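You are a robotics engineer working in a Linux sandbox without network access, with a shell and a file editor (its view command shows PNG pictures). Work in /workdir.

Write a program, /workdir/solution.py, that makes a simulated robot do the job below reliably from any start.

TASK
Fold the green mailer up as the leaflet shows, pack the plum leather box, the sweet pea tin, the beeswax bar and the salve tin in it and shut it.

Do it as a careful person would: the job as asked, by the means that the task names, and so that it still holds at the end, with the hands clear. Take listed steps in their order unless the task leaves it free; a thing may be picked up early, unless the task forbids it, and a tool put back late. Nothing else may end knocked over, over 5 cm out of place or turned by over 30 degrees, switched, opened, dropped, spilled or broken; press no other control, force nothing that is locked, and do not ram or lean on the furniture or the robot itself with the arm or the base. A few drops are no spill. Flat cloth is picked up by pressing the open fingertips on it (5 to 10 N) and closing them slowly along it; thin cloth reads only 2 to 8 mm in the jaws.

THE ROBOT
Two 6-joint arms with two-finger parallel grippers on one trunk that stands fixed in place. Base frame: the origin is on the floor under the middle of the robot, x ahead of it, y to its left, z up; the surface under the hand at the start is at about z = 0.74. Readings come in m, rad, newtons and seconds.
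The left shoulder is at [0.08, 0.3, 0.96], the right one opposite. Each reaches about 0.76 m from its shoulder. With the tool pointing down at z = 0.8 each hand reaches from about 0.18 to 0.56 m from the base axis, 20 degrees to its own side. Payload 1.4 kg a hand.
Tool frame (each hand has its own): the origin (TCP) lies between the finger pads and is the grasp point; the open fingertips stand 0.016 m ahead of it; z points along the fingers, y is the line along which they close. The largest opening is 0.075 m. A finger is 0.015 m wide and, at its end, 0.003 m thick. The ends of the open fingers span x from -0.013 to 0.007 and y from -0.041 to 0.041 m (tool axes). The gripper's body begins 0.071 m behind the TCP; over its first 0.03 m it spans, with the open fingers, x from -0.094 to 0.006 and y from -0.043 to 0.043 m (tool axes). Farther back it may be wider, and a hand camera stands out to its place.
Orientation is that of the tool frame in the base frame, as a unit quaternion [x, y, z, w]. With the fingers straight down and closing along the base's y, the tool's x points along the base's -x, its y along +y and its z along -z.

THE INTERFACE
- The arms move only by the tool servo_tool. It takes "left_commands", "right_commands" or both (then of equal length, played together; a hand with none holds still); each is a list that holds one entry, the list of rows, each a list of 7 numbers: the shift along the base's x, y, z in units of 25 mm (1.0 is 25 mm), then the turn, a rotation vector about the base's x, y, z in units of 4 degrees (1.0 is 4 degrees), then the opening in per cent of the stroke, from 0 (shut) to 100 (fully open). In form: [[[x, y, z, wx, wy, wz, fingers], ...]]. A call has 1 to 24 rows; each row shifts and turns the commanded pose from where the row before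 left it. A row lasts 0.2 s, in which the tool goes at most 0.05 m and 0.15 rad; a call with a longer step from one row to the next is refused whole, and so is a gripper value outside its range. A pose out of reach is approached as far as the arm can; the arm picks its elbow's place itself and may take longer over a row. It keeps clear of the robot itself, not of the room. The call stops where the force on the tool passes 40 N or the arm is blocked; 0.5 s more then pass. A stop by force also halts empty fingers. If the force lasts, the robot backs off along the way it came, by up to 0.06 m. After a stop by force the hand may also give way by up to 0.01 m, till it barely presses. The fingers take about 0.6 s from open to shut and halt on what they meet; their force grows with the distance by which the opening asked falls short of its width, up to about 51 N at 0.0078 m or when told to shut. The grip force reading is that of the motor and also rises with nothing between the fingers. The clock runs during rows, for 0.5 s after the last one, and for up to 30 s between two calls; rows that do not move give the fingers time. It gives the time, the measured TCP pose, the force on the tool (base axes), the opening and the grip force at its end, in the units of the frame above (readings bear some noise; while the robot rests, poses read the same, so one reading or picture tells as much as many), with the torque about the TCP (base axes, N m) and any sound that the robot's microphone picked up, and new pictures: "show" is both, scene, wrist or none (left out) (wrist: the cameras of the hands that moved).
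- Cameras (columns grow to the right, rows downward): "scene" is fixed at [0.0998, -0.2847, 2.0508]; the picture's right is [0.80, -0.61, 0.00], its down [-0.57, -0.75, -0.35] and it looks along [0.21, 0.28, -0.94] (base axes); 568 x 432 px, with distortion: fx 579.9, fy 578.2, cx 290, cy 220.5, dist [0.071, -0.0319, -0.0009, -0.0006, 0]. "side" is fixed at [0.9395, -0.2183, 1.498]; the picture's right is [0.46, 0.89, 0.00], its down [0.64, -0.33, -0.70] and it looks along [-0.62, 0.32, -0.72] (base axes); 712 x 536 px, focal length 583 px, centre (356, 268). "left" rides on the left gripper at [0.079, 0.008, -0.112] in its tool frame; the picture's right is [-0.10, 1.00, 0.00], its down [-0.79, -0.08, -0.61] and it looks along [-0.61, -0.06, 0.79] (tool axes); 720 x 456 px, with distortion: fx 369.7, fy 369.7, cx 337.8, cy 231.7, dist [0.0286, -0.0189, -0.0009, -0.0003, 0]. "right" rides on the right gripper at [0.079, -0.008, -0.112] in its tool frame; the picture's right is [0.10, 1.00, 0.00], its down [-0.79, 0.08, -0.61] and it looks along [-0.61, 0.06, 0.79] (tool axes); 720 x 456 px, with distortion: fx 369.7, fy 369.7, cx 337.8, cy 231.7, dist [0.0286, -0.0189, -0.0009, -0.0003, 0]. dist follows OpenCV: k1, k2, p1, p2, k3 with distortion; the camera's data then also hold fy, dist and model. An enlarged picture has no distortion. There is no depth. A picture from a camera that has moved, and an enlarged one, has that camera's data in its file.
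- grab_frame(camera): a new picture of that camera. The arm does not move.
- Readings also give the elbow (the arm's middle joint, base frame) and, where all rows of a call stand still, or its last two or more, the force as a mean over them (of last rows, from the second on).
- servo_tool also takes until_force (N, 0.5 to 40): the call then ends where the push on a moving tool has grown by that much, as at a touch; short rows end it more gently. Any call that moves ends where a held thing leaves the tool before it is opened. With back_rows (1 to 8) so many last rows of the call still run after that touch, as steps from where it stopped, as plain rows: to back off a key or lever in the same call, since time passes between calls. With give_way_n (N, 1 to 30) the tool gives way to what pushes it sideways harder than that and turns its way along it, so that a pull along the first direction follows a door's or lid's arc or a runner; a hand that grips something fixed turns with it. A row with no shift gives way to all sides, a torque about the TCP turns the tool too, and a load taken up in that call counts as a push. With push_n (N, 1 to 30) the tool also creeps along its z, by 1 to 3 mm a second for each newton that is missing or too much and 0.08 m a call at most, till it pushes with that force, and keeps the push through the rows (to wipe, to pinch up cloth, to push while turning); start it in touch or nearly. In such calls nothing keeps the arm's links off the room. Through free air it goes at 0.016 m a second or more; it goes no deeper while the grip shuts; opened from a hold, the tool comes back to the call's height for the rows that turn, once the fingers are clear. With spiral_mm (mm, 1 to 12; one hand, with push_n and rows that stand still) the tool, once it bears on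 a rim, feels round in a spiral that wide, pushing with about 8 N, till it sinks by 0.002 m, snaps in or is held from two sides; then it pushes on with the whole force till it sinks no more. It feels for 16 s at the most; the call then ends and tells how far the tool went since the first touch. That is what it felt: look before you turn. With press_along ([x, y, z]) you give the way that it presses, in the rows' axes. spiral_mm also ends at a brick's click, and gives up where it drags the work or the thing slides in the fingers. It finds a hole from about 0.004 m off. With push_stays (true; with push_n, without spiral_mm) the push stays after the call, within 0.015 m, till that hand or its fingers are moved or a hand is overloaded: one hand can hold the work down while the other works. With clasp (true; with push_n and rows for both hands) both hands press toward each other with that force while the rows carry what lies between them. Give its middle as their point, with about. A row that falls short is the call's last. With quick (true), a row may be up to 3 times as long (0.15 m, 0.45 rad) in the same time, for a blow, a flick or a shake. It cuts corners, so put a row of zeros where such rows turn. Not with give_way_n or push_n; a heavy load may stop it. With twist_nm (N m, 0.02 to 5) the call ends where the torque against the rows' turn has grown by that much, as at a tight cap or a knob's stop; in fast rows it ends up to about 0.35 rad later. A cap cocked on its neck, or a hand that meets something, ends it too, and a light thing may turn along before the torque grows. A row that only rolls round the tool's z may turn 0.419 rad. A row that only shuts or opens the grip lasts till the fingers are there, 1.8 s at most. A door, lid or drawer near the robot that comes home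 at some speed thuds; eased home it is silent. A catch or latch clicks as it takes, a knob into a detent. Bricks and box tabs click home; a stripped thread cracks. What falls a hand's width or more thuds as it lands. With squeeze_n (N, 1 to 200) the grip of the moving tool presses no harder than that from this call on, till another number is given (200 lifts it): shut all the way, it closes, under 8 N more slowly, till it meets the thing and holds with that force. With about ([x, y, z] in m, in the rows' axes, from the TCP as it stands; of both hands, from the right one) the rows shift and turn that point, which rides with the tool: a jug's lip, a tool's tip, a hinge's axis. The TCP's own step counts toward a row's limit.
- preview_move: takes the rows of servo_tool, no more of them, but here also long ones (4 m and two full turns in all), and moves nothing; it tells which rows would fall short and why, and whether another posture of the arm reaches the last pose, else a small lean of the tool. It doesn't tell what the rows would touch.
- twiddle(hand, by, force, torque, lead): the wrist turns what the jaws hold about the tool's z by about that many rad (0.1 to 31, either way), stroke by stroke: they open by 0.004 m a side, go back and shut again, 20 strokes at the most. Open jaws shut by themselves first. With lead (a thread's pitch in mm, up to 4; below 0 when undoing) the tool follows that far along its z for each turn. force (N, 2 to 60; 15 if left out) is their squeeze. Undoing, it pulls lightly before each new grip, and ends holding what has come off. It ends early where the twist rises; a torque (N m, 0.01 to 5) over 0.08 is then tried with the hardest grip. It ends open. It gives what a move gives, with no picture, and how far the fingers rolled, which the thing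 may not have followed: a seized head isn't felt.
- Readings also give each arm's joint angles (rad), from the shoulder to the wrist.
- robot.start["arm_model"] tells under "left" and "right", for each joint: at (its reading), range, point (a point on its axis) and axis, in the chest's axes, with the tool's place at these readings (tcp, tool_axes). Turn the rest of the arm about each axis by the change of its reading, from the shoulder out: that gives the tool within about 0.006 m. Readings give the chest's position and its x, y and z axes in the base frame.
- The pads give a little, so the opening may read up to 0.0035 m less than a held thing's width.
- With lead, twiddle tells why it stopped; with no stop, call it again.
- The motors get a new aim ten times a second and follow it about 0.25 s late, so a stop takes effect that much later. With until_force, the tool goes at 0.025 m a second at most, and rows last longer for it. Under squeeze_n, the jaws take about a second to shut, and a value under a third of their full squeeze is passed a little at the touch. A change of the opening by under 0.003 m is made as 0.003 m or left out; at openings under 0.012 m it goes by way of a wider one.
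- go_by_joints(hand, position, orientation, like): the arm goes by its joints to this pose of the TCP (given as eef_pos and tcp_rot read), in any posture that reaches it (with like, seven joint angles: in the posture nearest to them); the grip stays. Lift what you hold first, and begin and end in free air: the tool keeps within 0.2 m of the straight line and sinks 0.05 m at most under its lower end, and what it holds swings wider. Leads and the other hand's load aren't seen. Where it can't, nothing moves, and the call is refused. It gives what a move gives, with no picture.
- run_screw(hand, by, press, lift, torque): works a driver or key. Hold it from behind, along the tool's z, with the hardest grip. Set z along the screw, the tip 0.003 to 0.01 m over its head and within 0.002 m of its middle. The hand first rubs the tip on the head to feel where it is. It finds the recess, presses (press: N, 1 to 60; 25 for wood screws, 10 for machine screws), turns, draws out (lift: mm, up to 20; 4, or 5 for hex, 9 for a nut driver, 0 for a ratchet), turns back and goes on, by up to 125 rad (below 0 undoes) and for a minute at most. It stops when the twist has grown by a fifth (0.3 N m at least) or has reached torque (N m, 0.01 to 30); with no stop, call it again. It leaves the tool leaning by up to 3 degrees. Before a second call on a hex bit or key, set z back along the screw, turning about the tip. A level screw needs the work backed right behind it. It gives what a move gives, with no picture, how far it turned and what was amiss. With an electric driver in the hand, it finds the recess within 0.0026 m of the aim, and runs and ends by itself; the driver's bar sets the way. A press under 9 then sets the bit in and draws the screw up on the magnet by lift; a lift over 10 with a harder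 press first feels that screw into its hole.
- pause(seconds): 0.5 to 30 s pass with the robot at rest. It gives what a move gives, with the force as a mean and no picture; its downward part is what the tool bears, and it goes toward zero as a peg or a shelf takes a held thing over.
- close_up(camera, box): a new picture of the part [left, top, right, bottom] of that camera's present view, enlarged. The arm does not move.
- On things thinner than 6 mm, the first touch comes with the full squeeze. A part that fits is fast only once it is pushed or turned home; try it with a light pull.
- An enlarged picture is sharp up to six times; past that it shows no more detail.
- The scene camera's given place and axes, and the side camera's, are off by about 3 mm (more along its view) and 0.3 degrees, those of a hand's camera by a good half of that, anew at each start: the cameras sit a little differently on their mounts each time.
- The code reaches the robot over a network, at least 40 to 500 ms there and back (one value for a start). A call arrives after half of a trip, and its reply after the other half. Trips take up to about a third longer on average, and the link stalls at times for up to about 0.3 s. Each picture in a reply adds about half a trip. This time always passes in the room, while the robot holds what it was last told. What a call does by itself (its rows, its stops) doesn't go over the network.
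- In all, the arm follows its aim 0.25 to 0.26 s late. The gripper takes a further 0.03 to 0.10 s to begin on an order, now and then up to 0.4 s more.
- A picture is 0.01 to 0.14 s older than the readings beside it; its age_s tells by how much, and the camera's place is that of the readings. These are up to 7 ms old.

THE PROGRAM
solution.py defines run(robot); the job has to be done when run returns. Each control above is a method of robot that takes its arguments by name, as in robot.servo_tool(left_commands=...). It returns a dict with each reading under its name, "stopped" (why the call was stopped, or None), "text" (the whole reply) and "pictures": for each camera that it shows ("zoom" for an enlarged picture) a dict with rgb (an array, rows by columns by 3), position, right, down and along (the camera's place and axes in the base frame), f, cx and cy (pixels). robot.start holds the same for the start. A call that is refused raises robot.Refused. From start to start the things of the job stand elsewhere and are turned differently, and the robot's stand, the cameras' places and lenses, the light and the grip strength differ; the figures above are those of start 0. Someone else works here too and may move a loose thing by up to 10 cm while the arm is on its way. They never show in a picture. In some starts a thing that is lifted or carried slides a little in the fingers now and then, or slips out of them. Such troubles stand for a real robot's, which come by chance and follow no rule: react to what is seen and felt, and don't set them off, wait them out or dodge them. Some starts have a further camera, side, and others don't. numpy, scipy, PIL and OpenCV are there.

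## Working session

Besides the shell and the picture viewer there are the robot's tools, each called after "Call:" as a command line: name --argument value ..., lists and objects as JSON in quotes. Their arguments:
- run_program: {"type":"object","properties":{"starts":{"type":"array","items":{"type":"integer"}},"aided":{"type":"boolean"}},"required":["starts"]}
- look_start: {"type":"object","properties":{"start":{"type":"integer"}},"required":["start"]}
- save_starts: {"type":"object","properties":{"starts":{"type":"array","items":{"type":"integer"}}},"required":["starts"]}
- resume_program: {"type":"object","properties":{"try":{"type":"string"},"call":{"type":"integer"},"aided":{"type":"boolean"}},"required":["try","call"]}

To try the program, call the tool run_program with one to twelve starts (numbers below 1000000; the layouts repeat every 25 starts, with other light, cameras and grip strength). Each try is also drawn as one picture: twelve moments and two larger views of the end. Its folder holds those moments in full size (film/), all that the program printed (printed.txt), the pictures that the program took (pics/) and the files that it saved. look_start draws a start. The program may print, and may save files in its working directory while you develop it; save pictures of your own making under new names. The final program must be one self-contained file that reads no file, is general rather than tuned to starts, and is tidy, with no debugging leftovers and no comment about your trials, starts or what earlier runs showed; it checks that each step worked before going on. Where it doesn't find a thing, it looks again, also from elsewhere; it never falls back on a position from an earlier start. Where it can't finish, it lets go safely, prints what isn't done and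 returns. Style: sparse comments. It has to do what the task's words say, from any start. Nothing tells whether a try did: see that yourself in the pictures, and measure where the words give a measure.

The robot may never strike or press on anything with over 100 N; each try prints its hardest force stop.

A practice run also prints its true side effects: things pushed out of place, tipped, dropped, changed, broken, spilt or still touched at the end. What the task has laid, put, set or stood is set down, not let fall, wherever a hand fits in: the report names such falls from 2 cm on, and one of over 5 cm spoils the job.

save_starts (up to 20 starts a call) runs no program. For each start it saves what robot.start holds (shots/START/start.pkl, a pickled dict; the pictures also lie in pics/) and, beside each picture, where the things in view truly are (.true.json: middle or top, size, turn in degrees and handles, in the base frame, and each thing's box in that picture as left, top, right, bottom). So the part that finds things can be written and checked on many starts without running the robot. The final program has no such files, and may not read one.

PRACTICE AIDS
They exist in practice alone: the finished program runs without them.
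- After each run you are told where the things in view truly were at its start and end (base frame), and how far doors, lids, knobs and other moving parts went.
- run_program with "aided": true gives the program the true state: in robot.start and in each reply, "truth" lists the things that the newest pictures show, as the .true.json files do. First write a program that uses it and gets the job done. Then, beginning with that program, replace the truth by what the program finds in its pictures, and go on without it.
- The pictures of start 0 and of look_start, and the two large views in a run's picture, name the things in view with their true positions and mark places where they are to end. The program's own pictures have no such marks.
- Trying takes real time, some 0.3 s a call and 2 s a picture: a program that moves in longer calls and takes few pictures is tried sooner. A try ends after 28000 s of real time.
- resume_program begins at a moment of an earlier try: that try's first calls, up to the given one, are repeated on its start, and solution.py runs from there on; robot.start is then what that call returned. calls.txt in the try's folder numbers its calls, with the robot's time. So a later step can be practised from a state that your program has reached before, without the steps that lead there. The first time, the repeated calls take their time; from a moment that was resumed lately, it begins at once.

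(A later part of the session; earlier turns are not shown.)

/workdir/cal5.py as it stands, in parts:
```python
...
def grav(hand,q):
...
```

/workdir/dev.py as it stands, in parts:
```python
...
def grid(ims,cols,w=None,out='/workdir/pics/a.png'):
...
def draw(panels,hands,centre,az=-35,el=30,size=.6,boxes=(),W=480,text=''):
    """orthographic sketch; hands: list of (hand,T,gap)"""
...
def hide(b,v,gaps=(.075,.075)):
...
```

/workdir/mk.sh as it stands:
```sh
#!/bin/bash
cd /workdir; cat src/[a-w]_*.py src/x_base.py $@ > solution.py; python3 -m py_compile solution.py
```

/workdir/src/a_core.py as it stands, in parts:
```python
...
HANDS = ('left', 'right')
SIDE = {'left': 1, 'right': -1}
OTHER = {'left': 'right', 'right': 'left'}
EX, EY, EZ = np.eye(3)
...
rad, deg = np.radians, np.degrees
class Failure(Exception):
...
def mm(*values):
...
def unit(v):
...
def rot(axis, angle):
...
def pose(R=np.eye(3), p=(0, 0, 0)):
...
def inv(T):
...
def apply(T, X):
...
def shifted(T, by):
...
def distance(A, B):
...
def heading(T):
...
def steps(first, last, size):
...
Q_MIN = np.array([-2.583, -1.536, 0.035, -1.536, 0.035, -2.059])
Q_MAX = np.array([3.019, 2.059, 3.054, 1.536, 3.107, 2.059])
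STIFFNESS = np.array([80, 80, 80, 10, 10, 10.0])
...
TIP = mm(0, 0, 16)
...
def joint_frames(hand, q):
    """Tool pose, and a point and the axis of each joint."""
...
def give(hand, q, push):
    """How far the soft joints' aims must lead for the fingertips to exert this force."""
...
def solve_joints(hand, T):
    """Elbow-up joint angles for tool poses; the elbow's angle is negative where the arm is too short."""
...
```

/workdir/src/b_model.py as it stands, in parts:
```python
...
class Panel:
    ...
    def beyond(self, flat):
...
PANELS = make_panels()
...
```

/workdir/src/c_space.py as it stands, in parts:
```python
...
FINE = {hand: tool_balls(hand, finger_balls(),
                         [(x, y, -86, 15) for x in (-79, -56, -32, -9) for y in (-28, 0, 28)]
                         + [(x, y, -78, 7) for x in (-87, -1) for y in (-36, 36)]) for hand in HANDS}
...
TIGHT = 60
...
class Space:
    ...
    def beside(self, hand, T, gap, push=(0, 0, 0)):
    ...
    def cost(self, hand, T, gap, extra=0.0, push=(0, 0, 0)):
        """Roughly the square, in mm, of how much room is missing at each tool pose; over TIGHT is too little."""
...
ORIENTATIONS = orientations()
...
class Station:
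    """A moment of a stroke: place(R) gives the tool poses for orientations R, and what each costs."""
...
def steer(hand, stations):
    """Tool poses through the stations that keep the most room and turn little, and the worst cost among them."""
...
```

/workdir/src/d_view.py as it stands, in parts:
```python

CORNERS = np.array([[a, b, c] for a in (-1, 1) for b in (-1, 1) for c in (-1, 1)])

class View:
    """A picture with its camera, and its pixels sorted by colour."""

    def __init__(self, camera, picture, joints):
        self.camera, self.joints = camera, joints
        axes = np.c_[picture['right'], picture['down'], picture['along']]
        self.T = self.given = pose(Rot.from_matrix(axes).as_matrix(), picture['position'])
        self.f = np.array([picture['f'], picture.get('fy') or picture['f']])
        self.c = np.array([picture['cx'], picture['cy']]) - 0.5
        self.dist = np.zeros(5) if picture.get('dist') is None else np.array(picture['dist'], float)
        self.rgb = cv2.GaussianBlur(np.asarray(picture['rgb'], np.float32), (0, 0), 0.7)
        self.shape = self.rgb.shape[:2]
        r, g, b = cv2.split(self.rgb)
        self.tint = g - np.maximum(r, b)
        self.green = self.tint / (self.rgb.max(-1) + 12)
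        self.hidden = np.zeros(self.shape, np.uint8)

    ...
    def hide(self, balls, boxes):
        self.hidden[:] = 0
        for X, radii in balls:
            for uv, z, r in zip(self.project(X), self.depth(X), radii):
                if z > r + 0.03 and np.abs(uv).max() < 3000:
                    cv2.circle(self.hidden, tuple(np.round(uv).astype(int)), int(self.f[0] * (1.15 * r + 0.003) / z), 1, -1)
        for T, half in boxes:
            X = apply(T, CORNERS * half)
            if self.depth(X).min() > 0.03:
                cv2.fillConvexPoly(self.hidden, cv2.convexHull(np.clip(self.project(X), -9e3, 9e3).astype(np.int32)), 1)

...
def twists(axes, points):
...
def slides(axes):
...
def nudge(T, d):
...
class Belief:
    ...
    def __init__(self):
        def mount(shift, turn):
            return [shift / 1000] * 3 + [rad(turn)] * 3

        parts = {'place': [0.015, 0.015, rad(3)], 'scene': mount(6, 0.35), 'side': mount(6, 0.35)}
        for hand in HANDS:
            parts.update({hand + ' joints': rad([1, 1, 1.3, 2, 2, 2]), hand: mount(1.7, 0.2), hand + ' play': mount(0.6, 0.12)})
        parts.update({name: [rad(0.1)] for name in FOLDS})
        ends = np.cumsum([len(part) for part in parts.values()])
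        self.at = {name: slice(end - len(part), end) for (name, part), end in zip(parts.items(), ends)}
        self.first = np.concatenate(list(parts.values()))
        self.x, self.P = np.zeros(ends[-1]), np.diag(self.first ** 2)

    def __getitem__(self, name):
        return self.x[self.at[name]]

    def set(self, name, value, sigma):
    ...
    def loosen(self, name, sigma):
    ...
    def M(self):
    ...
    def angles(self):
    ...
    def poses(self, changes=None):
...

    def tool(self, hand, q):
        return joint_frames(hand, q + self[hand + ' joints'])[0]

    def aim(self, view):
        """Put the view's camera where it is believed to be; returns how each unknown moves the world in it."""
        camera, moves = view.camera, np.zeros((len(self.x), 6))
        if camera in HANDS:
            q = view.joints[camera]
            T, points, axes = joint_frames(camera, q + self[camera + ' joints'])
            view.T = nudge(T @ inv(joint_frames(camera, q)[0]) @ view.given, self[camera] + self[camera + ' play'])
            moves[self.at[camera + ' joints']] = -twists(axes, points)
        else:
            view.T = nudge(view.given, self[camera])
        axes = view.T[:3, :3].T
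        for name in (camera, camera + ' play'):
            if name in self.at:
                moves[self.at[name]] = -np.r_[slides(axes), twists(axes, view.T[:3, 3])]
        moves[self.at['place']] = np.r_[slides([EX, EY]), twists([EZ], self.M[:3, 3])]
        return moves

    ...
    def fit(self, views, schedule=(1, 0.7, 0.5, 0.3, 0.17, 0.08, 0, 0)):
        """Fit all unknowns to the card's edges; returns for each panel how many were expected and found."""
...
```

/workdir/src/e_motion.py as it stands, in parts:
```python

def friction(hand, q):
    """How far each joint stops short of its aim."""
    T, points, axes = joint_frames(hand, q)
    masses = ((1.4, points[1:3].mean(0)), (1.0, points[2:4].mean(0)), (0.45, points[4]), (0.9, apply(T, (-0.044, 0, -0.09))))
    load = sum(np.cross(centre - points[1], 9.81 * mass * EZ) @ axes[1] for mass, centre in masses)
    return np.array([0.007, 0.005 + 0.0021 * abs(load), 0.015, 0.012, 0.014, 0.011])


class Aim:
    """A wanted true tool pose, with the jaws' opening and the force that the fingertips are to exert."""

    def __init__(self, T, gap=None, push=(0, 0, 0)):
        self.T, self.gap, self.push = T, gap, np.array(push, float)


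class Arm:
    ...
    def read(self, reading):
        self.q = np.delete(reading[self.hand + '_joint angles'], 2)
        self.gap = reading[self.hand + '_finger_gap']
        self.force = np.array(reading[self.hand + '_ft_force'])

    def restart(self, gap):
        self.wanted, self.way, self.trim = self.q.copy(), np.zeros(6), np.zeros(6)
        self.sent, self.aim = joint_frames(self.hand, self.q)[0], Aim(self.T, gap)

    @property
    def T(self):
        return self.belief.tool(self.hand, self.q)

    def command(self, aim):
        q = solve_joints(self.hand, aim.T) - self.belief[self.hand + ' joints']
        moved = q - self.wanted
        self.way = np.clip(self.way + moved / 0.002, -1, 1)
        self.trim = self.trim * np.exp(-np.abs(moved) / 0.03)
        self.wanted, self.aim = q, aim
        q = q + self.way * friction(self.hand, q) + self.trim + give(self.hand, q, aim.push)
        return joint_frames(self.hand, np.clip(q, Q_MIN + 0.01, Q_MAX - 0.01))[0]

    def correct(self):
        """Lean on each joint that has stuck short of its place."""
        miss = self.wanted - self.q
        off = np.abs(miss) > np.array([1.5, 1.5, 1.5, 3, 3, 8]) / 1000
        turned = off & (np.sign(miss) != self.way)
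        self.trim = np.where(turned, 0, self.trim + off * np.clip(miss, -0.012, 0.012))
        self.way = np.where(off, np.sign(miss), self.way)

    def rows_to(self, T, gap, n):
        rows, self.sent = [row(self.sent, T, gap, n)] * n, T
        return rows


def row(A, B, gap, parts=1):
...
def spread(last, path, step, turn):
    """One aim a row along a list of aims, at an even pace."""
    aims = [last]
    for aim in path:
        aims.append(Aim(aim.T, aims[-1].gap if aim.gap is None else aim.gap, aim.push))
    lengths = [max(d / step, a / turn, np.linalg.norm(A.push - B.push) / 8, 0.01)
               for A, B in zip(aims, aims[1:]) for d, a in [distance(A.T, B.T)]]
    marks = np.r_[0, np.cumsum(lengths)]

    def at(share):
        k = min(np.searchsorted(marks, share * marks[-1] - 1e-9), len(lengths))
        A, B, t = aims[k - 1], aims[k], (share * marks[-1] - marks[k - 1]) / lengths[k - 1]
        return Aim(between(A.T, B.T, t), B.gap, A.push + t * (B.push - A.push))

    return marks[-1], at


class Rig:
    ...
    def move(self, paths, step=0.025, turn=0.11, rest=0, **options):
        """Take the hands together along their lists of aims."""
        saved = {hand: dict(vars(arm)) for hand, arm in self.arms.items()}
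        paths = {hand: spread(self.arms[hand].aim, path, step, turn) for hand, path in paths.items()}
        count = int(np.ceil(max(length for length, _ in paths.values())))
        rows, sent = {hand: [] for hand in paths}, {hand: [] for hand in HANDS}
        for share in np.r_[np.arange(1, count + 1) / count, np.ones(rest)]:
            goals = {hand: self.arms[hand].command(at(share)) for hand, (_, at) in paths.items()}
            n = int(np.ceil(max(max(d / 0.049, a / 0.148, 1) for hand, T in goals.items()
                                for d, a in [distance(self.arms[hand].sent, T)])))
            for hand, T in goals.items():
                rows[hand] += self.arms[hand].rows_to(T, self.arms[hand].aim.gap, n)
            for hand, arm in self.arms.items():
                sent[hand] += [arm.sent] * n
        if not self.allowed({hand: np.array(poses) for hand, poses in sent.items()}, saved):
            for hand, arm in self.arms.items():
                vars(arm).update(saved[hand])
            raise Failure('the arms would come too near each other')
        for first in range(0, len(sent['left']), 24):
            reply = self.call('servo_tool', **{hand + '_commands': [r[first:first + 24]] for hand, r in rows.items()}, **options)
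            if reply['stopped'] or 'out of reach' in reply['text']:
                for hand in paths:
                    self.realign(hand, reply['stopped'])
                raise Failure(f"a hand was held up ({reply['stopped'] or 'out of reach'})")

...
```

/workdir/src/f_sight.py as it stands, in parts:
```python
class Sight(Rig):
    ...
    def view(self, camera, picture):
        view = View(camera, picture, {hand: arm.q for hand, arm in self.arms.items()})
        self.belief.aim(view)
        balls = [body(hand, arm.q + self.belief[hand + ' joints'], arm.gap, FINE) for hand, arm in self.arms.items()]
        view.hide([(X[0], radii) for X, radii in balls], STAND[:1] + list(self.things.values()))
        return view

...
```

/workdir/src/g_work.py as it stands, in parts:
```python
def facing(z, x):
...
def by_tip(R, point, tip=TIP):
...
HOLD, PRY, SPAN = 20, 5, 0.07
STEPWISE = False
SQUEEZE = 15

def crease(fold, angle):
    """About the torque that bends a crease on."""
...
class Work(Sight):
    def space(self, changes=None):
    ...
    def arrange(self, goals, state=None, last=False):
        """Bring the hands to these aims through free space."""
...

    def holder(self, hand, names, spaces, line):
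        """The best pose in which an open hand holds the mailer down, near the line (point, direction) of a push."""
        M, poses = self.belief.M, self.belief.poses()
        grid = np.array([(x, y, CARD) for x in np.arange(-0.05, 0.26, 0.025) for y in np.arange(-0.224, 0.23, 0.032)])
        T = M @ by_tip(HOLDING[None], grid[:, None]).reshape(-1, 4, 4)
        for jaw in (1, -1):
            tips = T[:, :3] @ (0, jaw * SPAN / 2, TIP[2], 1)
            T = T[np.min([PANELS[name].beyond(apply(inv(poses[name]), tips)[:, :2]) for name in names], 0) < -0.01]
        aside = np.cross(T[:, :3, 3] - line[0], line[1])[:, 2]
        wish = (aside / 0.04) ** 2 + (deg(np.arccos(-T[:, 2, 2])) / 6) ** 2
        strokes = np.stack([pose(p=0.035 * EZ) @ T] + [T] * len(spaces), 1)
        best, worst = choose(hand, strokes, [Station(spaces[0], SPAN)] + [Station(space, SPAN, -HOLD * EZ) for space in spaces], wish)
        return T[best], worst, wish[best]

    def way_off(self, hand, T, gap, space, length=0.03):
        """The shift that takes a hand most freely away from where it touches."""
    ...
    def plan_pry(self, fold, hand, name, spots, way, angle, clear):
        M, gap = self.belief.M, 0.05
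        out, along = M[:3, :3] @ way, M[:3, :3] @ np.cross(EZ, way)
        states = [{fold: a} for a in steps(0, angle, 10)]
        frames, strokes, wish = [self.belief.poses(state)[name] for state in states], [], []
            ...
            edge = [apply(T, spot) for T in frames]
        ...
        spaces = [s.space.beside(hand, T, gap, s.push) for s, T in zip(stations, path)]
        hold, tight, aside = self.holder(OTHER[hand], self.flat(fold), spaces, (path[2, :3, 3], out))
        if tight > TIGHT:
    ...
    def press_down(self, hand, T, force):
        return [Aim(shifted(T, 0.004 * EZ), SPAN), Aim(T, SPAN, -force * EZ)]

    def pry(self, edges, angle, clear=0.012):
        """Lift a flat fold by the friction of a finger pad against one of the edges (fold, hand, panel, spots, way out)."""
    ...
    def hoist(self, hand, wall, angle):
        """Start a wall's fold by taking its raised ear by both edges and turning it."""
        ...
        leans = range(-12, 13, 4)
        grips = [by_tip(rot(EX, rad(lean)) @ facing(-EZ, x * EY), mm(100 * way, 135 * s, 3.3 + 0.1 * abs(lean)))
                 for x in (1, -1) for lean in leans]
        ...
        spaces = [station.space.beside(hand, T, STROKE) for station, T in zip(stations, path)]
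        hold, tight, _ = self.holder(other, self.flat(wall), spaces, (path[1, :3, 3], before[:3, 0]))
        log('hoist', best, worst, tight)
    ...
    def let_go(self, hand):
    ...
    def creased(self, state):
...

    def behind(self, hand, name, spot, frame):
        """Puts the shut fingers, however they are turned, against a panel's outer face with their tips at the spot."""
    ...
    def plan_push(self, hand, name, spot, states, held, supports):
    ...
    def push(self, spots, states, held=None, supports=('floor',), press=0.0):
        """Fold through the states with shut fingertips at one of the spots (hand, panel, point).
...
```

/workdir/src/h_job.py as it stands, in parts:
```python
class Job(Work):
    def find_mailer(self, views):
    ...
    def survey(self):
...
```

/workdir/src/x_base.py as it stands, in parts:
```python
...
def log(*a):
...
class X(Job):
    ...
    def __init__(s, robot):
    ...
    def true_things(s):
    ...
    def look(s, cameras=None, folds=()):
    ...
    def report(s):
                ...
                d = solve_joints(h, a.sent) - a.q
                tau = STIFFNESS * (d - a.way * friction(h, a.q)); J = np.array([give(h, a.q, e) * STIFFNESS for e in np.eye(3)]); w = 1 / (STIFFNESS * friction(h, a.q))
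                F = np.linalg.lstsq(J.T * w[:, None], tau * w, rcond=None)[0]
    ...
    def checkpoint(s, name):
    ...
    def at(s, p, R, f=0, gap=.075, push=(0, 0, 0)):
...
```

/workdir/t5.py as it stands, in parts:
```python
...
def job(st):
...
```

```bash
cd /workdir
python - <<'EOF'
import re
def sub(f,a,b,n=1):
    s=open(f).read(); assert s.count(a)>=1,(f,a); open(f,'w').write(s.replace(a,b) if n==0 else s.replace(a,b,n))
V='src/d_view.py'
sub(V,'''    def __init__(self, camera, picture, joints):
        self.camera, self.joints = camera, joints
        axes = np.c_[picture['right'], picture['down'], picture['along']]
        self.T = self.given = pose(Rot.from_matrix(axes).as_matrix(), picture['position'])
''','''    def __init__(self, camera, picture, arm=None):
        axes = np.c_[picture['right'], picture['down'], picture['along']]
        self.camera, self.T = camera, pose(Rot.from_matrix(axes).as_matrix(), picture['position'])
        self.mount, self.q = (inv(joint_frames(camera, arm.q)[0]) @ self.T, arm.links) if arm else (self.T, None)
''')
sub(V,'''        self.hidden[:] = 0
''','''        self.hidden[:] = 0
        if self.camera in HANDS:
            self.hidden[int(0.775 * self.shape[0]):] = 1
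''')
sub(V,'''        parts = {'place': [0.015, 0.015, rad(3)], 'scene': mount(6, 0.35), 'side': mount(6, 0.35)}
        for hand in HANDS:
            parts.update({hand + ' joints': rad([1, 1, 1.3, 2, 2, 2]), hand: mount(1.7, 0.2), hand + ' play': mount(0.6, 0.12)})
''','''        parts = {'place': [0.015, 0.015, rad(3)], 'scene': mount(5, 0.3), 'side': mount(5, 0.3), 'trunk': mm(5, 3, 3, 3, 5, 25)}
        for hand in HANDS:
            parts.update({hand + ' joints': mm(20, 8, 10, 32, 30, 50), hand: mount(1.7, 0.2), hand + ' play': mount(0.6, 0.14)})
''')
sub(V,'''        self.x, self.P = np.zeros(ends[-1]), np.diag(self.first ** 2)
''','''        self.x, self.P = np.zeros(ends[-1]), np.diag(self.first ** 2)
        self['trunk'][:] = mm(0, 1, -3, 0, -24, 0)
        for hand in HANDS:
            self[hand + ' joints'][:] = mm(0, 10, -6, 0, 0, 0)
''')
sub(V,'''    def tool(self, hand, q):
        return joint_frames(hand, q + self[hand + ' joints'])[0]
''','''    @property
    def trunk(self):
        return nudge(CHEST, self['trunk']) @ inv(CHEST)

    def tool(self, hand, q):
        return self.trunk @ joint_frames(hand, q + self[hand + ' joints'])[0]

    def joints(self, hand, T):
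        return solve_joints(hand, inv(self.trunk) @ T) - self[hand + ' joints']
''')
sub(V,'''            q = view.joints[camera]
            T, points, axes = joint_frames(camera, q + self[camera + ' joints'])
            view.T = nudge(T @ inv(joint_frames(camera, q)[0]) @ view.given, self[camera] + self[camera + ' play'])
            moves[self.at[camera + ' joints']] = -twists(axes, points)
        else:
            view.T = nudge(view.given, self[camera])
''','''            T, points, axes = joint_frames(camera, view.q + self[camera + ' joints'])
            view.T = nudge(self.trunk @ T @ view.mount, self[camera] + self[camera + ' play'])
            moves[self.at[camera + ' joints']] = -twists(axes @ self.trunk[:3, :3].T, apply(self.trunk, points))
            moves[self.at['trunk']] = -np.r_[slides(np.eye(3)), twists(np.eye(3), CHEST[:3, 3])]
        else:
            view.T = nudge(view.mount, self[camera])
''')
sub(V,'CORNERS =','CHEST = pose(p=(0, 0, 0.96))\nCORNERS =')
E='src/e_motion.py'
s=open(E).read()
a=s.index('def friction'); b=s.index('class Aim')
s=s[:a]+'''FLEX, BACKLASH = mm(1.3, 1.3, 1.3, 9, 14, 10), mm(2.7, 0.7, 0, 2.2, 1.8, 1.8)
FRICTION, FRICTION_RISE = mm(6.3, 9.5, 1, 9, 9, 9), mm(1.5, 1.6, 3.5, 6, 9, 6)
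WRIST_LAG = np.array([0, 0, 0, 0.8, 0.8, 0.8])


def loads(hand, q, push):
    """Torque on each joint from the arm's weight and from the fingertips' push."""
    T, points, axes = joint_frames(hand, q)
    masses = ((1.4, points[1:3].mean(0), 2), (1.0, points[2:4].mean(0), 3), (0.45, points[4], 4), (0.9, apply(T, (-0.03, 0, -0.09)), 6))
    weight = sum(9.81 * mass * np.cross(centre - points, axes)[:, 2] * (np.arange(6) < joints) for mass, centre, joints in masses)
    return weight - give(hand, q, push) * STIFFNESS


def slack(load, way):
    """How far each link stands from where its motor reads."""
    return FLEX * load + BACKLASH * np.clip(4 * load - way * np.maximum(1 - np.abs(4 * load), 0), -1, 1)


'''+s[b:]
a=s.index('    @property\n    def T(self)'); b=s.index('    def correct')
s=s[:a]+'''    @property
    def links(self):
        return self.q + slack(loads(self.hand, self.q, self.push), self.way)

    @property
    def T(self):
        return self.belief.tool(self.hand, self.links)

    def command(self, aim):
        """The joint angles that are wanted, and those to be asked for."""
        q = self.belief.joints(self.hand, aim.T)
        moved, load = q - self.path, loads(self.hand, q, aim.push)
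        self.way = np.clip(self.way + moved / 0.002, -1, 1)
        self.trim = self.trim * np.exp(-np.abs(moved) / 0.03)
        self.path, self.wanted, self.aim, self.push = q, q - slack(load, self.way), aim, aim.push
        return q, self.wanted + self.way * (FRICTION + FRICTION_RISE * np.abs(load)) + self.trim + give(self.hand, q, aim.push)

'''+s[b:]
s=s.replace('''        self.wanted, self.way, self.trim = self.q.copy(), np.zeros(6), np.zeros(6)
        self.sent, self.aim = joint_frames(self.hand, self.q)[0], Aim(self.T, gap)
''','''        self.way, self.trim, self.push = np.zeros(6), np.zeros(6), np.zeros(3)
        self.wanted, self.path = self.q, self.links
        self.sent, self.aim = joint_frames(self.hand, self.q)[0], Aim(self.T, gap)
''')
s=s.replace('''    def rows_to(self, T, gap, n):''','''    def follow(self, aims):
        """The poses to ask for, with a lead for the wrist, which lags behind the other joints."""
        first = self.path
        path, asked = (np.array(part) for part in zip(*map(self.command, aims)))
        path = np.vstack([first, path, path[-1]])
        asked += WRIST_LAG * (path[2:] - path[:-2]) / 2
        return joint_frames(self.hand, np.clip(asked, Q_MIN + 0.01, Q_MAX - 0.01))[0]

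    def rows_to(self, T, gap, n):''')
a=s.index("        rows, sent = {hand: [] for hand in paths}"); b=s.index("            for hand, arm in self.arms.items():\n                sent[hand] +=")
s=s[:a]+'''        aims = {hand: [at(min(k / count, 1)) for k in range(1, count + rest + 2)] for hand, (_, at) in paths.items()}
        asked = {hand: self.arms[hand].follow(aims[hand]) for hand in paths}
        rows, sent = {hand: [] for hand in paths}, {hand: [] for hand in HANDS}
        for k in range(count + rest + 1):
            n = int(np.ceil(max(max(d / 0.049, a / 0.148, 1) for hand in paths for d, a in [distance(self.arms[hand].sent, asked[hand][k])])))
            for hand in paths:
                rows[hand] += self.arms[hand].rows_to(asked[hand][k], aims[hand][k].gap, n)
'''+s[b:]
open(E,'w').write(s)
F='src/f_sight.py'
sub(F,"View(camera, picture, {hand: arm.q for hand, arm in self.arms.items()})","View(camera, picture, self.arms.get(camera))")
sub(F,"arm.q + self.belief[hand + ' joints']","arm.links + self.belief[hand + ' joints']")
sub(F,"view.hide([(X[0], radii) for X, radii in balls]","view.hide([(apply(self.belief.trunk, X[0]), radii) for X, radii in balls]")
X='src/x_base.py'
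sub(X,"tau = STIFFNESS * (d - a.way * friction(h, a.q));","fr = FRICTION + FRICTION_RISE * np.abs(loads(h, a.q, a.push)); tau = STIFFNESS * (d - a.way * fr);")
sub(X,"w = 1 / (STIFFNESS * friction(h, a.q))","w = 1 / (STIFFNESS * fr)")
EOF
cat > cal7.py <<'EOF'
from dev import *
exec(open('cal5.py').read().split('for st in')[0].split('import *')[1])
q=np.array([.3,.5,1.6,1.,1.3,.2]);print(grav('left',q),loads('left',q,np.zeros(3)))
C=pickle.load(open('cal3.pkl','rb'))
class A: pass
for st in (3,5,16,8):
    d=pickle.load(open(f'runs/023_start{st}/shots.pkl','rb'))
    start=pickle.load(open(f'shots/{st}/start.pkl','rb'))
    class Fake: pass
    f=Fake();f.start=start
    w=Job(f); w.things=d['things']
    pictures=start['pictures']
    w.fixed = {camera: w.view(camera, pictures[camera]) for camera in ('scene', 'side') if camera in pictures}
    w.find_mailer([w.fixed['scene']]); w.belief.fit([w.view(camera, picture) for camera, picture in pictures.items() if camera != 'scene'])
    E=[]
    for sh,r in zip(d['shots'],C[st]['rows']):
        for h in HANDS: w.arms[h].q=sh['q'][h]; w.arms[h].gap=sh['gap'][h]
        h=sh['hand']; w.arms[h].way=sh['way']
        v=w.view(h,sh['pic']); before=inv(w.belief.M)@w.arms[h].T
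        t=sum(w.belief.fit([v]).values())
        # tip in the mailer frame: predicted before, after, and by the picture alone
        pic=inv(d['M'])@r['T']@inv(nudge(v.mount,w.belief[h])); after=inv(w.belief.M)@w.arms[h].T
        E.append([np.linalg.norm(apply(T,TIP)-apply(pic,TIP))*1000 for T in (before,after)])
    E=np.array(E);print(st,'before',E[:10,0].round(1),E[10:,0].mean().round(1),E[10:,0].max().round(1),'after',E[:6,1].round(1),E[6:,1].mean().round(1),E[6:,1].max().round(1),(w.belief['trunk']*1000).round(), (apply(inv(w.belief.M),d['M'][:3,3])*1000).round(1))
EOF
python cal7.py
```

```text
[ 0.     8.121  4.334 -0.054  0.204 -0.033] [ 0.     8.121  4.334 -0.054  0.204 -0.033]
3 before [5.1 1.7 0.7 1.7 0.7 3.2 1.3 1.2 1.1 0.5] 1.3 2.6 after [0.4 1.4 0.4 0.8 0.4 1.2] 1.1 2.2 [ -2.   2.  -3.   1. -27.  42.] [-3.9 -1.7  0. ]
5 before [0.9 3.3 1.6 1.8 3.1 1.6 0.8 1.6 1.1 2.6] 1.2 2.6 after [0.2 1.1 1.  0.4 0.9 0.7] 1.1 2.4 [  5.   1.  -6.   1. -25.  11.] [2.5 1.9 0. ]
16 before [3.4 1.4 1.4 1.1 0.9 1.8 1.8 1.9 1.1 1.7] 1.0 2.5 after [0.6 0.5 0.9 0.8 0.4 1. ] 0.9 2.1 [ -0.  -0.  -4.  -2. -24.  -8.] [ 1.6 -0.   0. ]
8 before [5.3 4.8 1.8 1.8 2.6 2.5 1.3 1.5 0.8 1.9] 1.3 3.0 after [1.1 0.8 1.  0.7 0.5 1.4] 1.1 2.7 [  3.   0.  -6.  -2. -21. -16.] [ 3.1 -0.6  0. ]
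```

```bash
cd /workdir; tail -22 runs/022_start3/log.txt | cut -c1-220; sed -n '/hoist/,$p' runs/022_start16/log.txt | cut -c1-220; tail -3 runs/022_start3/calls.txt | cut -c1-900
```

```text
hoist 3 0.0 0.0
25 35s l [96, 134, 31] e[-4, -1, -3] F[6, -2, -2] g75 r [22, -70, 34] e[-3, -6, -3] F[4, 4, -2] g70  
   LOOK [164, 138] 26 35s dM [-9.7, 7.6] 1.2  Lbe:7
27 37s l [94, 136, 14] e[-5, 1, -3] F[1, 1, 2] g75 r [22, -68, 10] e[-3, -4, -5] F[1, 0, 0] g70  
28 38s l [98, 136, 14] e[-2, 1, -4] F[-5, 2, 0] g75  
29 38s l [103, 132, 19] e[3, -3, 2] F[-1, 1, -2] g75  
30 40s l [99, 132, 2] e[-1, -3, -1] F[-1, 0, -1] g75 r [21, -71, 1] e[-4, -7, -2] F[0, -1, 1] g70 stopped in row 3 (right hand): the force on the tool passed its limit at 40 N (the reading ['stops so far: 1, the hardest 
Traceback (most recent call last):
  File "solution.py", line 1327, in run
    try: f(robot)
         ~^^^^^^^
  File "solution.py", line 1343, in run
    x.hoist(ear.split()[0],'back',36)
    ~~~~~~~^^^^^^^^^^^^^^^^^^^^^^^^^^
  File "solution.py", line 1097, in hoist
    self.move({hand: [Aim(path[1], STROKE, -1.5 * EZ)], other: self.press_down(other, hold, 12)}, 0.006)
    ~~~~~~~~~^^^^^^^^^^^^^^^^^^^^^^^^^^^^^^^^^^^^^^^^^^^^^^^^^^^^^^^^^^^^^^^^^^^^^^^^^^^^^^^^^^^^^^^^^^^
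  File "solution.py", line 842, in move
    raise Failure(f"a hand was held up ({reply['stopped'] or 'out of reach'})")
<run_path>.Failure: a hand was held up (stopped in row 3 (right hand): the force on the tool passed its limit at 40 N (the readings are from after the stop); the commanded pose is now the measured one)

END 18:41:27 cpu 5
hoist 10 0.0 0.0
25 34s l [-27, 33, 37] e[-2, 1, -1] F[5, -3, -1] g70 r [100, -135, 30] e[0, 0, -4] F[-8, -4, 1] g75  
   LOOK [180, 92] 26 34s dM [1.1, -3.0] -0.4  Rbe:9
27 36s l [-31, 33, 11] e[-5, 1, -3] F[0, -1, 1] g70 r [97, -137, 15] e[-3, -2, -2] F[0, -1, 1] g75  
28 37s r [102, -135, 16] e[2, 0, -2] F[5, 2, -3] g75  
29 38s l [-29, 35, 0] e[-3, 2, -3] F[0, 0, 15] g70 r [98, -137, 0] e[-2, -2, -3] F[3, 1, 7] g75  
30 40s r [98, -137, 0] e[-2, -2, -3] F[-3, -1, 3] g60  
   MID 31 40s dM [1.1, -3.0] -0.4  Rbe:10
      force left [ -0.    0.1 -11.4] ff [  0.   0. -12.]
      force right [-0.   0.3 -0.8] ff [ 0.  0. -1.]
32 43s r [87, -137, 17] e[-5, -2, -5] F[0, 0, -1] g35 stopped in row 9 (right hand): the held thing left the tool; the commanded pose is now the 
Traceback (most recent call last):
  File "solution.py", line 1327, in run
    try: f(robot)
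         ~^^^^^^^
  File "solution.py", line 1343, in run
    x.hoist(ear.split()[0],'back',36)
    ~~~~~~~^^^^^^^^^^^^^^^^^^^^^^^^^^
  File "solution.py", line 1101, in hoist
    self.move({hand: [Aim(T, 0, EZ) for T in path[2:]]}, 0.01, 0.07)
    ~~~~~~~~~^^^^^^^^^^^^^^^^^^^^^^^^^^^^^^^^^^^^^^^^^^^^^^^^^^^^^^^
  File "solution.py", line 842, in move
    raise Failure(f"a hand was held up ({reply['stopped'] or 'out of reach'})")
<run_path>.Failure: a hand was held up (stopped in row 9 (right hand): the held thing left the tool; the commanded pose is now the measured one)

END 18:41:47 cpu 4
28 37.6 s servo_tool
29 38.5 s servo_tool
30 40.0 s servo_tool
```

```bash
cd /workdir; cat > sub.py <<'EOF'
def sub(f,a,b,n=1):
    f='/workdir/'+f
    s=open(f).read(); assert s.count(a)>=1,(f,a); open(f,'w').write(s.replace(a,b) if n==0 else s.replace(a,b,n))
def cut(f,a,b,new):
    f='/workdir/'+f
    s=open(f).read(); i=s.index(a); j=s.index(b,i+1) if b else len(s); open(f,'w').write(s[:i]+new+s[j:])
EOF
python - <<'EOF'
from sub import *
E='src/e_motion.py'
sub(E,'''    def __init__(self, T, gap=None, push=(0, 0, 0)):
        self.T, self.gap, self.push = T, gap, np.array(push, float)''','''    def __init__(self, T, gap=None, push=(0, 0, 0), rows=0.01):
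        self.T, self.gap, self.push, self.rows = T, gap, np.array(push, float), rows''')
sub(E,"aim.gap, aim.push))\n    lengths","aim.gap, aim.push, aim.rows))\n    lengths")
sub(E,"/ 8, 0.01)","/ 8, B.rows)")
G='src/g_work.py'
sub(G,"return [Aim(shifted(T, 0.004 * EZ), SPAN), Aim(T, SPAN, -force * EZ)]","return [Aim(T, SPAN, rows=2), Aim(T, SPAN, -3 * EZ, 2), Aim(T, SPAN, -force * EZ)]")
sub(G,"SQUEEZE = 15","SQUEEZE = 28")
sub(G,'''        grips = [by_tip(rot(EX, rad(lean)) @ facing(-EZ, x * EY), mm(100 * way, 135 * s, 3.3 + 0.1 * abs(lean)))''','''        grips = [by_tip(rot(EX, rad(lean)) @ facing(-EZ, x * EY), mm(100 * way, 133 * s, 3.3 + 0.1 * abs(lean)))''')
EOF
cat > exp.py <<'EOF'
@guard
def run(robot):
    x=X(robot); x.true_things()
    x.survey(); x.checkpoint('survey')
    for k in range(3):
        x.belief.loosen('place',[.002,.002,.01])
        ear=x.pry([(h+' back ear',h,h+' back ear',[mm(a,s*166.6,0) for a in (88,96,104)],s*EY) for h,s in SIDE.items()],44)
        x.belief.loosen('place',[.003,.003,.02]); x.belief.loosen(ear,rad(6))
        x.look(folds=[ear]); x.checkpoint('pry')
        if x.belief.angles[ear]>9: break
    else: return
    x.hoist(ear.split()[0],'back',50)
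    x.belief.loosen('place',[.003,.003,.02]); x.belief.loosen(ear,rad(3)); x.belief.loosen('back',rad(5))
    x.look(folds=['back']); x.checkpoint('hoist')
    if x.belief.angles['back']<6: return
    S=[{'back':a} for a in steps(x.belief.angles['back']-1,165,13)]
    x.push([(h,h+' wing',mm(208,s*132,0)) for h,s in SIDE.items()],S,8,press=1)
    x.belief.loosen('place',[.005,.005,.04]); x.belief.loosen('back',rad(10)); x.belief.loosen('lid',rad(3)); x.belief.loosen(ear,rad(8))
    x.look(folds=['back']); x.checkpoint('back')
EOF
./mk.sh exp.py; cat > t6.py <<'EOF'
from t5 import *
import dev
class Stop(Exception): pass
for st in (2,3,16,8,0):
    w=job(st);M=w.belief.M;row=[];t=time.time()
    def stop(*a,**k): raise Stop
    w.arrange=stop
    dev.log=lambda *a: row.append([round(float(v)) for v in a[1:]])
    for h,s in SIDE.items():
        ear=h+' back ear'
        a=w.plan_pry(ear,h,ear,[mm(x,s*166.6,0) for x in (88,96,104)],s*EY,44,.012)
        row.append(a and (round(a[0]),round(deg(np.arccos(-a[2][0][2,2])))))
        w.belief.set(ear,rad(18),.01)
        try: w.hoist(h,'back',50)
        except (Stop,Failure): pass
        w.belief.set(ear,0,.01)
    w.belief.set('back',rad(19),.01)
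    S=[{'back':a} for a in steps(18,165,13)]
    for h,s in SIDE.items():
        t=time.time();p=w.plan_push(h,h+' wing',mm(208,s*132,0),S,8,('floor',)); row.append((p and round(p[0]),round(time.time()-t,1)))
    print(st,M[:2,3],round(deg(heading(M))),row)
EOF
python t6.py
```

```text
2 [0.376 0.053] -3 [(0, 5), [3, 0, 0], (0, 5), [10, 0, 0], (None, 1.4), (None, 1.2)]
3 [0.345 0.069] -11 [(0, 5), [3, 0, 0], (0, 5), [10, 0, 0], (None, 1.3), (None, 1.3)]
16 [0.422 0.034] -5 [(2, 6), [3, 0, 0], (0, 5), [10, 0, 0], (None, 1.2), (None, 1.2)]
8 [ 0.434 -0.129] -11 [None, [3, 10000, 0], (5, 5), [10, 0, 0], (None, 1.0), (None, 1.2)]
0 [0.307 0.091] 25 [(0, 5), [3, 0, 0], (2, 6), [10, 0, 0], (None, 1.5), (None, 1.1)]
```

```bash
cd /workdir; cat > t7.py <<'EOF'
from t5 import *
import dev
w=job(2);M=w.belief.M
h,s='left',1
for spot in (mm(208,132,0),mm(214,148,0),mm(236,148,0),mm(200,150,0)):
  row=[]
  for a in (10,18,26,40,60,80,100,120,140,165):
    st={'back':a};frame=w.belief.poses(st)[h+' wing']
    T,wish=w.behind(h,h+' wing',spot,frame)(ORIENTATIONS)
    c=w.space(st).cost(h,T,0,push=1.5*frame[:3,2])
    k=(c+wish).argmin()
    row.append(f"{a}:{c[k]:.0f}+{wish[k]:.0f} n{((c<60)&(wish<200)).sum()} t{deg(np.arccos(-T[k,2,2])):.0f}")
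  print(spot,*row,sep='  ')
EOF
python t7.py
```

```text
[0.208 0.132 0.   ]  10:8+24 n3 t62  18:0+20 n46 t74  26:0+21 n85 t81  40:0+16 n152 t71  60:0+14 n262 t71  80:0+9 n399 t50  100:0+3 n549 t21  120:0+1 n752 t18  140:0+0 n916 t25  165:0+0 n920 t18
[0.214 0.148 0.   ]  10:0+13 n61 t62  18:0+12 n152 t74  26:0+11 n213 t66  40:0+11 n327 t59  60:0+9 n479 t50  80:0+5 n602 t27  100:0+3 n702 t21  120:0+1 n826 t18  140:0+0 n958 t25  165:0+0 n923 t18
[0.236 0.148 0.   ]  10:0+11 n60 t62  18:0+11 n158 t62  26:0+11 n250 t53  40:0+10 n429 t53  60:0+7 n632 t16  80:0+5 n764 t16  100:0+3 n833 t12  120:0+2 n864 t21  140:0+0 n992 t25  165:0+0 n918 t18
[0.2  0.15 0.  ]  10:0+11 n81 t66  18:0+11 n180 t53  26:0+11 n238 t50  40:0+10 n333 t50  60:0+8 n429 t50  80:0+5 n526 t27  100:0+3 n633 t21  120:0+1 n790 t18  140:0+0 n934 t25  165:0+0 n918 t18
```

```bash
cd /workdir; cat > t7.py <<'EOF'
from t5 import *
import dev
w=job(2);M=w.belief.M
w.belief.set('back',rad(19),.01)
oh=w.holder
def holder(*a):
    r=oh(*a); print('  holder',(apply(inv(M),r[0][:3,3])*1000).round(),r[1:]); H.append(r[0]); return r
w.holder=holder
os_=dev.steer
def st(h,S):
    r=os_(h,S); print('  steer',r[1], r[0] and [round(s.space.cost(h,T[None],0,push=s.push)[0]) for s,T in zip(S,r[0])], r[0] and [round(deg(distance(A,B)[1])) for A,B in zip(r[0],r[0][1:])]); P.append(r[0]); return r
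dev.steer=st
S=[{'back':a} for a in steps(18,165,13)]
for spot in (mm(208,132,0),mm(225,146,0)):
  for held in (8,6):
    H=[];P=[]
    p=w.plan_push('left','left wing',spot,S,held,('floor',)); print(spot,held,p and p[0])
ims=[draw(w.belief.poses(S[k]),[('left',P[0][k],0)]+[('right',H[-1],.07)]*(k<8),M[:3,3]+.1*EZ,az=100,el=25,size=.8) for k in (0,3,5,7,9,12)]
grid(ims,3)
EOF
python t7.py
```

```text
  holder [-53.  32.  18.] (np.float64(269.3444746688333), np.float64(10.249999999999986))
  steer 0.4497411382358588 [0, 0, 0, 0, 0, 0, 0, 0, 0, 0, 0, 0, 0] [6, 5, 12, 9, 9, 9, 8, 6, 5, 2, 2, 1]
  holder [-53.  32.  18.] (np.float64(269.3444746688333), np.float64(10.249999999999986))
[0.208 0.132 0.   ] 8 None
  holder [-50.  32.  19.] (np.float64(0.0), np.float64(6.249999999999996))
  steer 0.4497411382358588 [0, 0, 0, 0, 0, 0, 0, 0, 0, 0, 0, 0, 0] [6, 5, 12, 9, 9, 9, 8, 6, 5, 2, 2, 1]
  holder [-25.  64.  19.] (np.float64(6.242516903253433e-05), np.float64(2.8899999999999952))
[0.208 0.132 0.   ] 6 3.3398035634048866
  holder [-53.  32.  18.] (np.float64(269.3444746688333), np.float64(12.122499999999988))
  steer 0.12144058282998674 [0, 0, 0, 0, 0, 0, 0, 0, 0, 0, 0, 0, 0] [4, 4, 8, 7, 6, 9, 8, 9, 4, 3, 1, 1]
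  holder [-53.  32.  18.] (np.float64(269.3444746688333), np.float64(12.122499999999988))
[0.225 0.146 0.   ] 8 None
  holder [-28.  66.  18.] (np.float64(0.0), np.float64(8.033741504376573))
  steer 0.12144058282998674 [0, 0, 0, 0, 0, 0, 0, 0, 0, 0, 0, 0, 0] [4, 4, 8, 7, 6, 9, 8, 9, 4, 3, 1, 1]
  holder [-25.  64.  19.] (np.float64(6.242516903253433e-05), np.float64(4.202499999999995))
[0.225 0.146 0.   ] 6 4.324003007999014
```

View /workdir/pics/a.png

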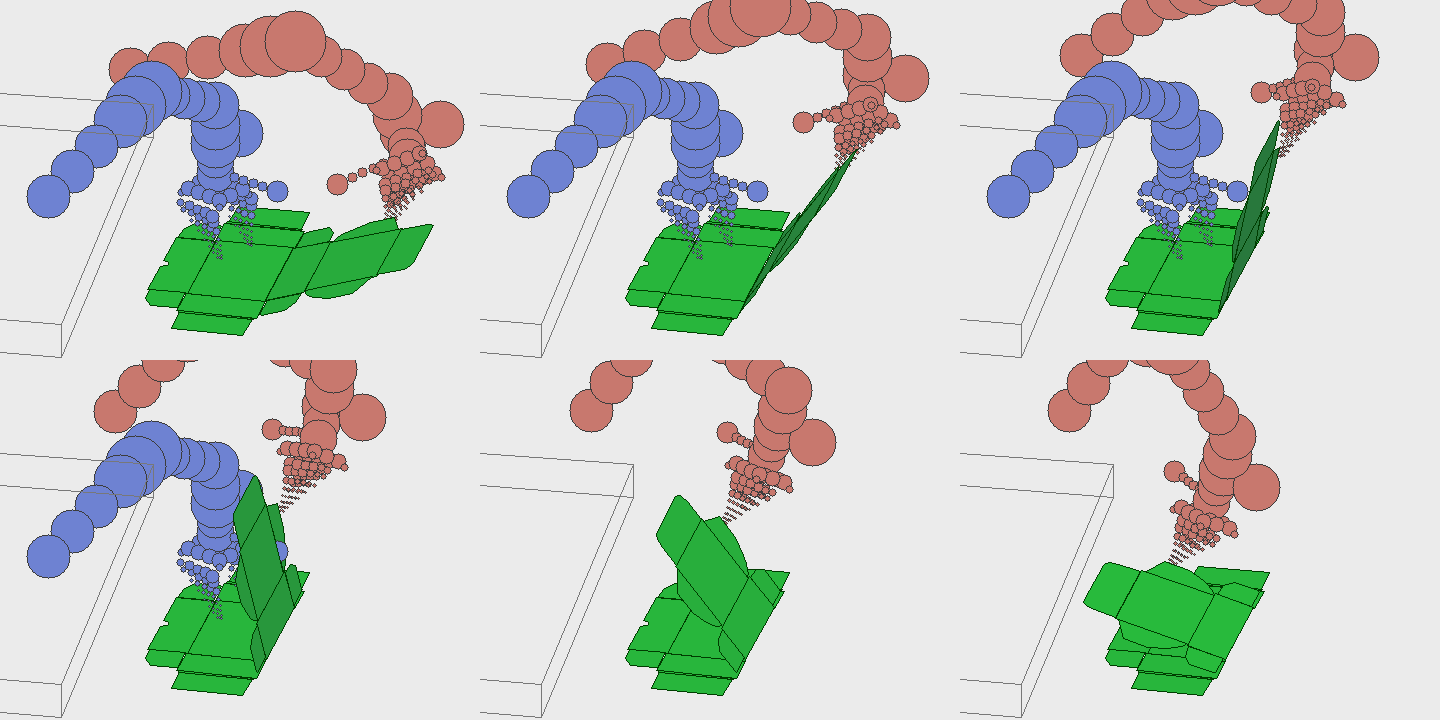

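```bash
cd /workdir; python - <<'EOF'
from sub import *
G='src/g_work.py'
cut(G,"    def behind(",None,'''    def behind(self, hand, names, spot, frame):
        """Puts the shut fingers, however they are turned, against the panels' outer face with their tips at the spot."""
        centres, radii, jaws = FINE[hand]
        near = (jaws != 0) & (centres[:, 2] > -0.03)
        centres, radii = centres[near] - TIP, radii[near]

        def place(R):
            X = centres @ R.transpose(0, 2, 1) @ frame[:3, :3]
            flat = (X[..., :2] + spot[:2]).reshape(-1, 2)
            over = np.min([PANELS[name].beyond(flat) for name in names], 0).reshape(X.shape[:2]) < 0.003
            sink = np.where(over, X[..., 2] + radii, 0).max(1)
            points = apply(frame, spot) - sink[:, None] * frame[:3, 2]
            return by_tip(R, points), (sink / 0.005) ** 2 + 8 * (1 + R[:, 2, 2]) ** 2 + 4 * (1 - R[:, :, 2] @ frame[:3, 2])

        return place

    def plan_push(self, hand, names, spots, states, supports):
        frames = [self.belief.poses(state)[names[0]] for state in states]
        spots, stations = np.broadcast_to(spots, (len(states), 3)), []
        points = np.array([apply(T, spot) for T, spot in zip(frames, spots)])
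        for k, (state, frame, spot) in enumerate(zip(states, frames, spots)):
            a, b = max(k - 1, 0), max(k, 1)
            work = sum(crease(fold, state[fold]) * rad(states[b][fold] - states[a][fold]) for fold in state)
            push = min(k, 1) * work / np.linalg.norm(apply(frames[b], spot) - apply(frames[a], spot)) * frame[:3, 2]
            stations.append(Station(self.space(state), 0, push, self.behind(hand, names, spot, frame)))
        pushes = np.array([station.push for station in stations])
        other, alone = OTHER[hand], [station.space for station in stations]
        guess = [space.beside(hand, by_tip(facing(f[:3, 2] * 0.3 - EZ - 0.6 * SIDE[hand] * EY, -EX), p), 0)
                 for space, f, p in zip(alone, frames, points)]
        hold, tight, aside = self.holder(other, supports, guess, points, pushes)
        for station in stations:
            station.space = station.space.beside(other, hold, SPAN, -HOLD * EZ)
        path, worst = steer(hand, stations)
        if path is None:
            return None
        spaces = [space.beside(hand, T, 0, push) for space, T, push in zip(alone, path, pushes)]
        hold, tight, aside = self.holder(other, supports, spaces, points, pushes)
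        log('   plan', hand, names[0], round(worst), round(tight), round(aside, 1), (apply(inv(self.belief.M), hold[:3, 3]) * 1000).round())
        if max(worst, tight) > TIGHT:
            return None
        return worst + tight + aside, hand, [Aim(T, 0, push) for T, push in zip(path, pushes)], hold

    def push(self, choices, states, supports=('floor',), press=0.0):
        """Fold through the states with shut fingertips, by one of the choices (hand, panels, spots), and hold with the other hand."""
        plans = []
        for choice in choices:
            plan = self.plan_push(*choice, states, supports)
            plans += [plan] if plan else []
            if plan and plan[0] < 10:
                break
        if not plans:
            raise Failure(f'no hand can get behind the {choices[0][1][0]}')
        _, hand, path, hold = min(plans, key=lambda plan: plan[0])
        other, before = OTHER[hand], self.belief.M
        off = self.way_off(hand, path[0].T, 0, self.space().beside(other, hold, SPAN))
        self.arrange({hand: Aim(shifted(path[0].T, off), 0), other: Aim(shifted(hold, 0.03 * EZ), SPAN)})
        self.look(HANDS)
        change = self.belief.M @ inv(before)
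        path, hold = [Aim(change @ aim.T, 0, aim.push) for aim in path], change @ hold
        self.move({hand: path[:1], other: self.press_down(other, hold, HOLD)}, 0.008)
        if STEPWISE:
            for k in range(1, len(path), 2):
                self.move({hand: path[k:k + 2]}, 0.014)
                self.report()
        else:
            self.move({hand: path[1:]}, 0.014)
        last = path[-1]
        if press:
            self.move({hand: [Aim(last.T, 0, last.push + press * unit(last.push))]}, rest=1)
        self.report()
        self.creased(states[-1])
        rests = self.belief.angles
        back = [aim for aim, state in zip(path, states) if any(state[fold] > rests[fold] - 25 for fold in state)]
        end = back[0].T
        off = self.way_off(hand, end, 0, self.space().beside(other, self.arms[other].aim.T, SPAN))
        self.move({hand: [Aim(aim.T) for aim in back[::-1]] + [Aim(shifted(end, off))]}, 0.025)
        self.let_go(other)
''')
sub(G,'''    def holder(self, hand, names, spaces, line):
        """The best pose in which an open hand holds the mailer down, near the line (point, direction) of a push."""''','''    def holder(self, hand, names, spaces, points, pushes):
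        """The best pose in which an open hand holds the mailer down against these pushes."""''')
sub(G,'''        aside = np.cross(T[:, :3, 3] - line[0], line[1])[:, 2]
        wish = (aside / 0.04) ** 2 +''','''        twist = np.abs(np.cross(T[:, None, :3, 3] - points, pushes)[..., 2]).max(1)
        wish = (twist / 0.12) ** 2 +''')
sub(G,"(path[2, :3, 3], out))","path[2:3, :3, 3], PRY * out)")
sub(G,"(path[1, :3, 3], before[:3, 0]))","path[1:2, :3, 3], before[:3, 0])")
sub(G,"[pose(p=0.035 * EZ) @ T]","[pose(p=0.03 * EZ) @ T]")
EOF
cat > t7.py <<'EOF'
from t5 import *
import dev
dev.log=print
for st in (2,16,5):
  w=job(st);M=w.belief.M
  w.belief.set('back',rad(19),.01)
  S=[{'back':a} for a in steps(18,92,13)]
  for h,s in SIDE.items():
    t=time.time();p=w.plan_push(h,(h+' wing','lid'),mm(220,s*144,0),S,('floor',)); print(st,p and p[0],time.time()-t)
  w.belief.set('back',rad(45),.01)
  A=steps(43,168,13);S=[{'back':a} for a in A]
  for h,s in SIDE.items():
    t=time.time();p=w.plan_push(h,('lid',h+' wing'),[mm(210,s*np.interp(a,(50,105),(135,0)),0) for a in A],S,(OTHER[h]+' outer',OTHER[h]+' inner')); print(st,p and p[0],time.time()-t)
EOF
python t7.py
```

```text
   plan left left wing 0 0 1.6 [-25.  32.  19.]
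2 2.007336588633997 0.6783430576324463
   plan right right wing 0 0 0.8 [-25. -64.  19.]
2 1.2382871076772313 0.6702473163604736
   plan left lid 68 5 12.8 [ -22. -194.   18.]
2 None 1.0087931156158447
   plan right lid 4 0 12.8 [-22. 194.  18.]
2 16.38101272018421 0.9215788841247559
   plan left left wing 0 0 1.6 [-25.  32.  19.]
16 2.00719599714892 0.5648882389068604
   plan right right wing 0 0 0.8 [-25. -64.  19.]
16 1.2382871076770334 0.6099855899810791
   plan left lid 150 0 12.8 [ -22. -194.   18.]
16 None 0.9168572425842285
   plan right lid 8 0 12.8 [-22. 194.  18.]
16 20.446116729670095 0.9332349300384521
   plan left left wing 0 0 0.8 [-25.  64.  19.]
5 1.2663920976601544 0.6112844944000244
   plan right right wing 0 1 1.6 [-25. -32.  19.]
5 2.346547405416664 0.5518074035644531
   plan left lid 39 0 12.8 [ -22. -194.   18.]
5 51.62126242528149 0.9048457145690918
   plan right lid 152 0 12.8 [-22. 194.  18.]
5 None 0.9186835289001465
```

```bash
cd /workdir; cat > exp.py <<'EOF'
@guard
def run(robot):
    global STEPWISE
    x=X(robot); x.true_things()
    x.survey(); x.checkpoint('survey')
    for k in range(3):
        x.belief.loosen('place',[.002,.002,.01])
        ear=x.pry([(h+' back ear',h,h+' back ear',[mm(a,s*166.6,0) for a in (88,96,104)],s*EY) for h,s in SIDE.items()],44)
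        x.belief.loosen('place',[.003,.003,.02]); x.belief.loosen(ear,rad(6))
        x.look(folds=[ear]); x.checkpoint('pry')
        if x.belief.angles[ear]>9: break
    else: return
    x.hoist(ear.split()[0],'back',50)
    x.belief.loosen('place',[.003,.003,.02]); x.belief.loosen(ear,rad(3)); x.belief.loosen('back',rad(5))
    x.look(folds=['back']); x.checkpoint('hoist')
    if x.belief.angles['back']<6: return
    S=[{'back':a} for a in steps(x.belief.angles['back']-1,92,13)]
    x.push([(h,(h+' wing','lid'),mm(220,s*144,0)) for h,s in SIDE.items()],S)
    x.belief.loosen('place',[.005,.005,.04]); x.belief.loosen('back',rad(10)); x.belief.loosen('lid',rad(3)); x.belief.loosen(ear,rad(3))
    x.look(folds=['back']); x.checkpoint('half')
    A=steps(x.belief.angles['back']-1,168,13);S=[{'back':a} for a in A]
    STEPWISE=True
    for y in (0,50,90):
        for h,s in SIDE.items():
            try: x.push([(h,('lid',h+' wing'),[mm(210,s*np.interp(a,(50,105),(135,y)),0) for a in A])],S,(OTHER[h]+' outer',OTHER[h]+' inner'),1); break
            except Failure as e:
                log(e)
                if 'no hand' not in str(e): raise
        else: continue
        break
    x.belief.loosen('place',[.005,.005,.04]); x.belief.loosen('back',rad(10)); x.belief.loosen('lid',rad(3)); x.belief.loosen(ear,rad(8))
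    x.look(folds=['back']); x.checkpoint('back')
EOF
./mk.sh exp.py; python -c "import solution"
```

```text
(no output)
```

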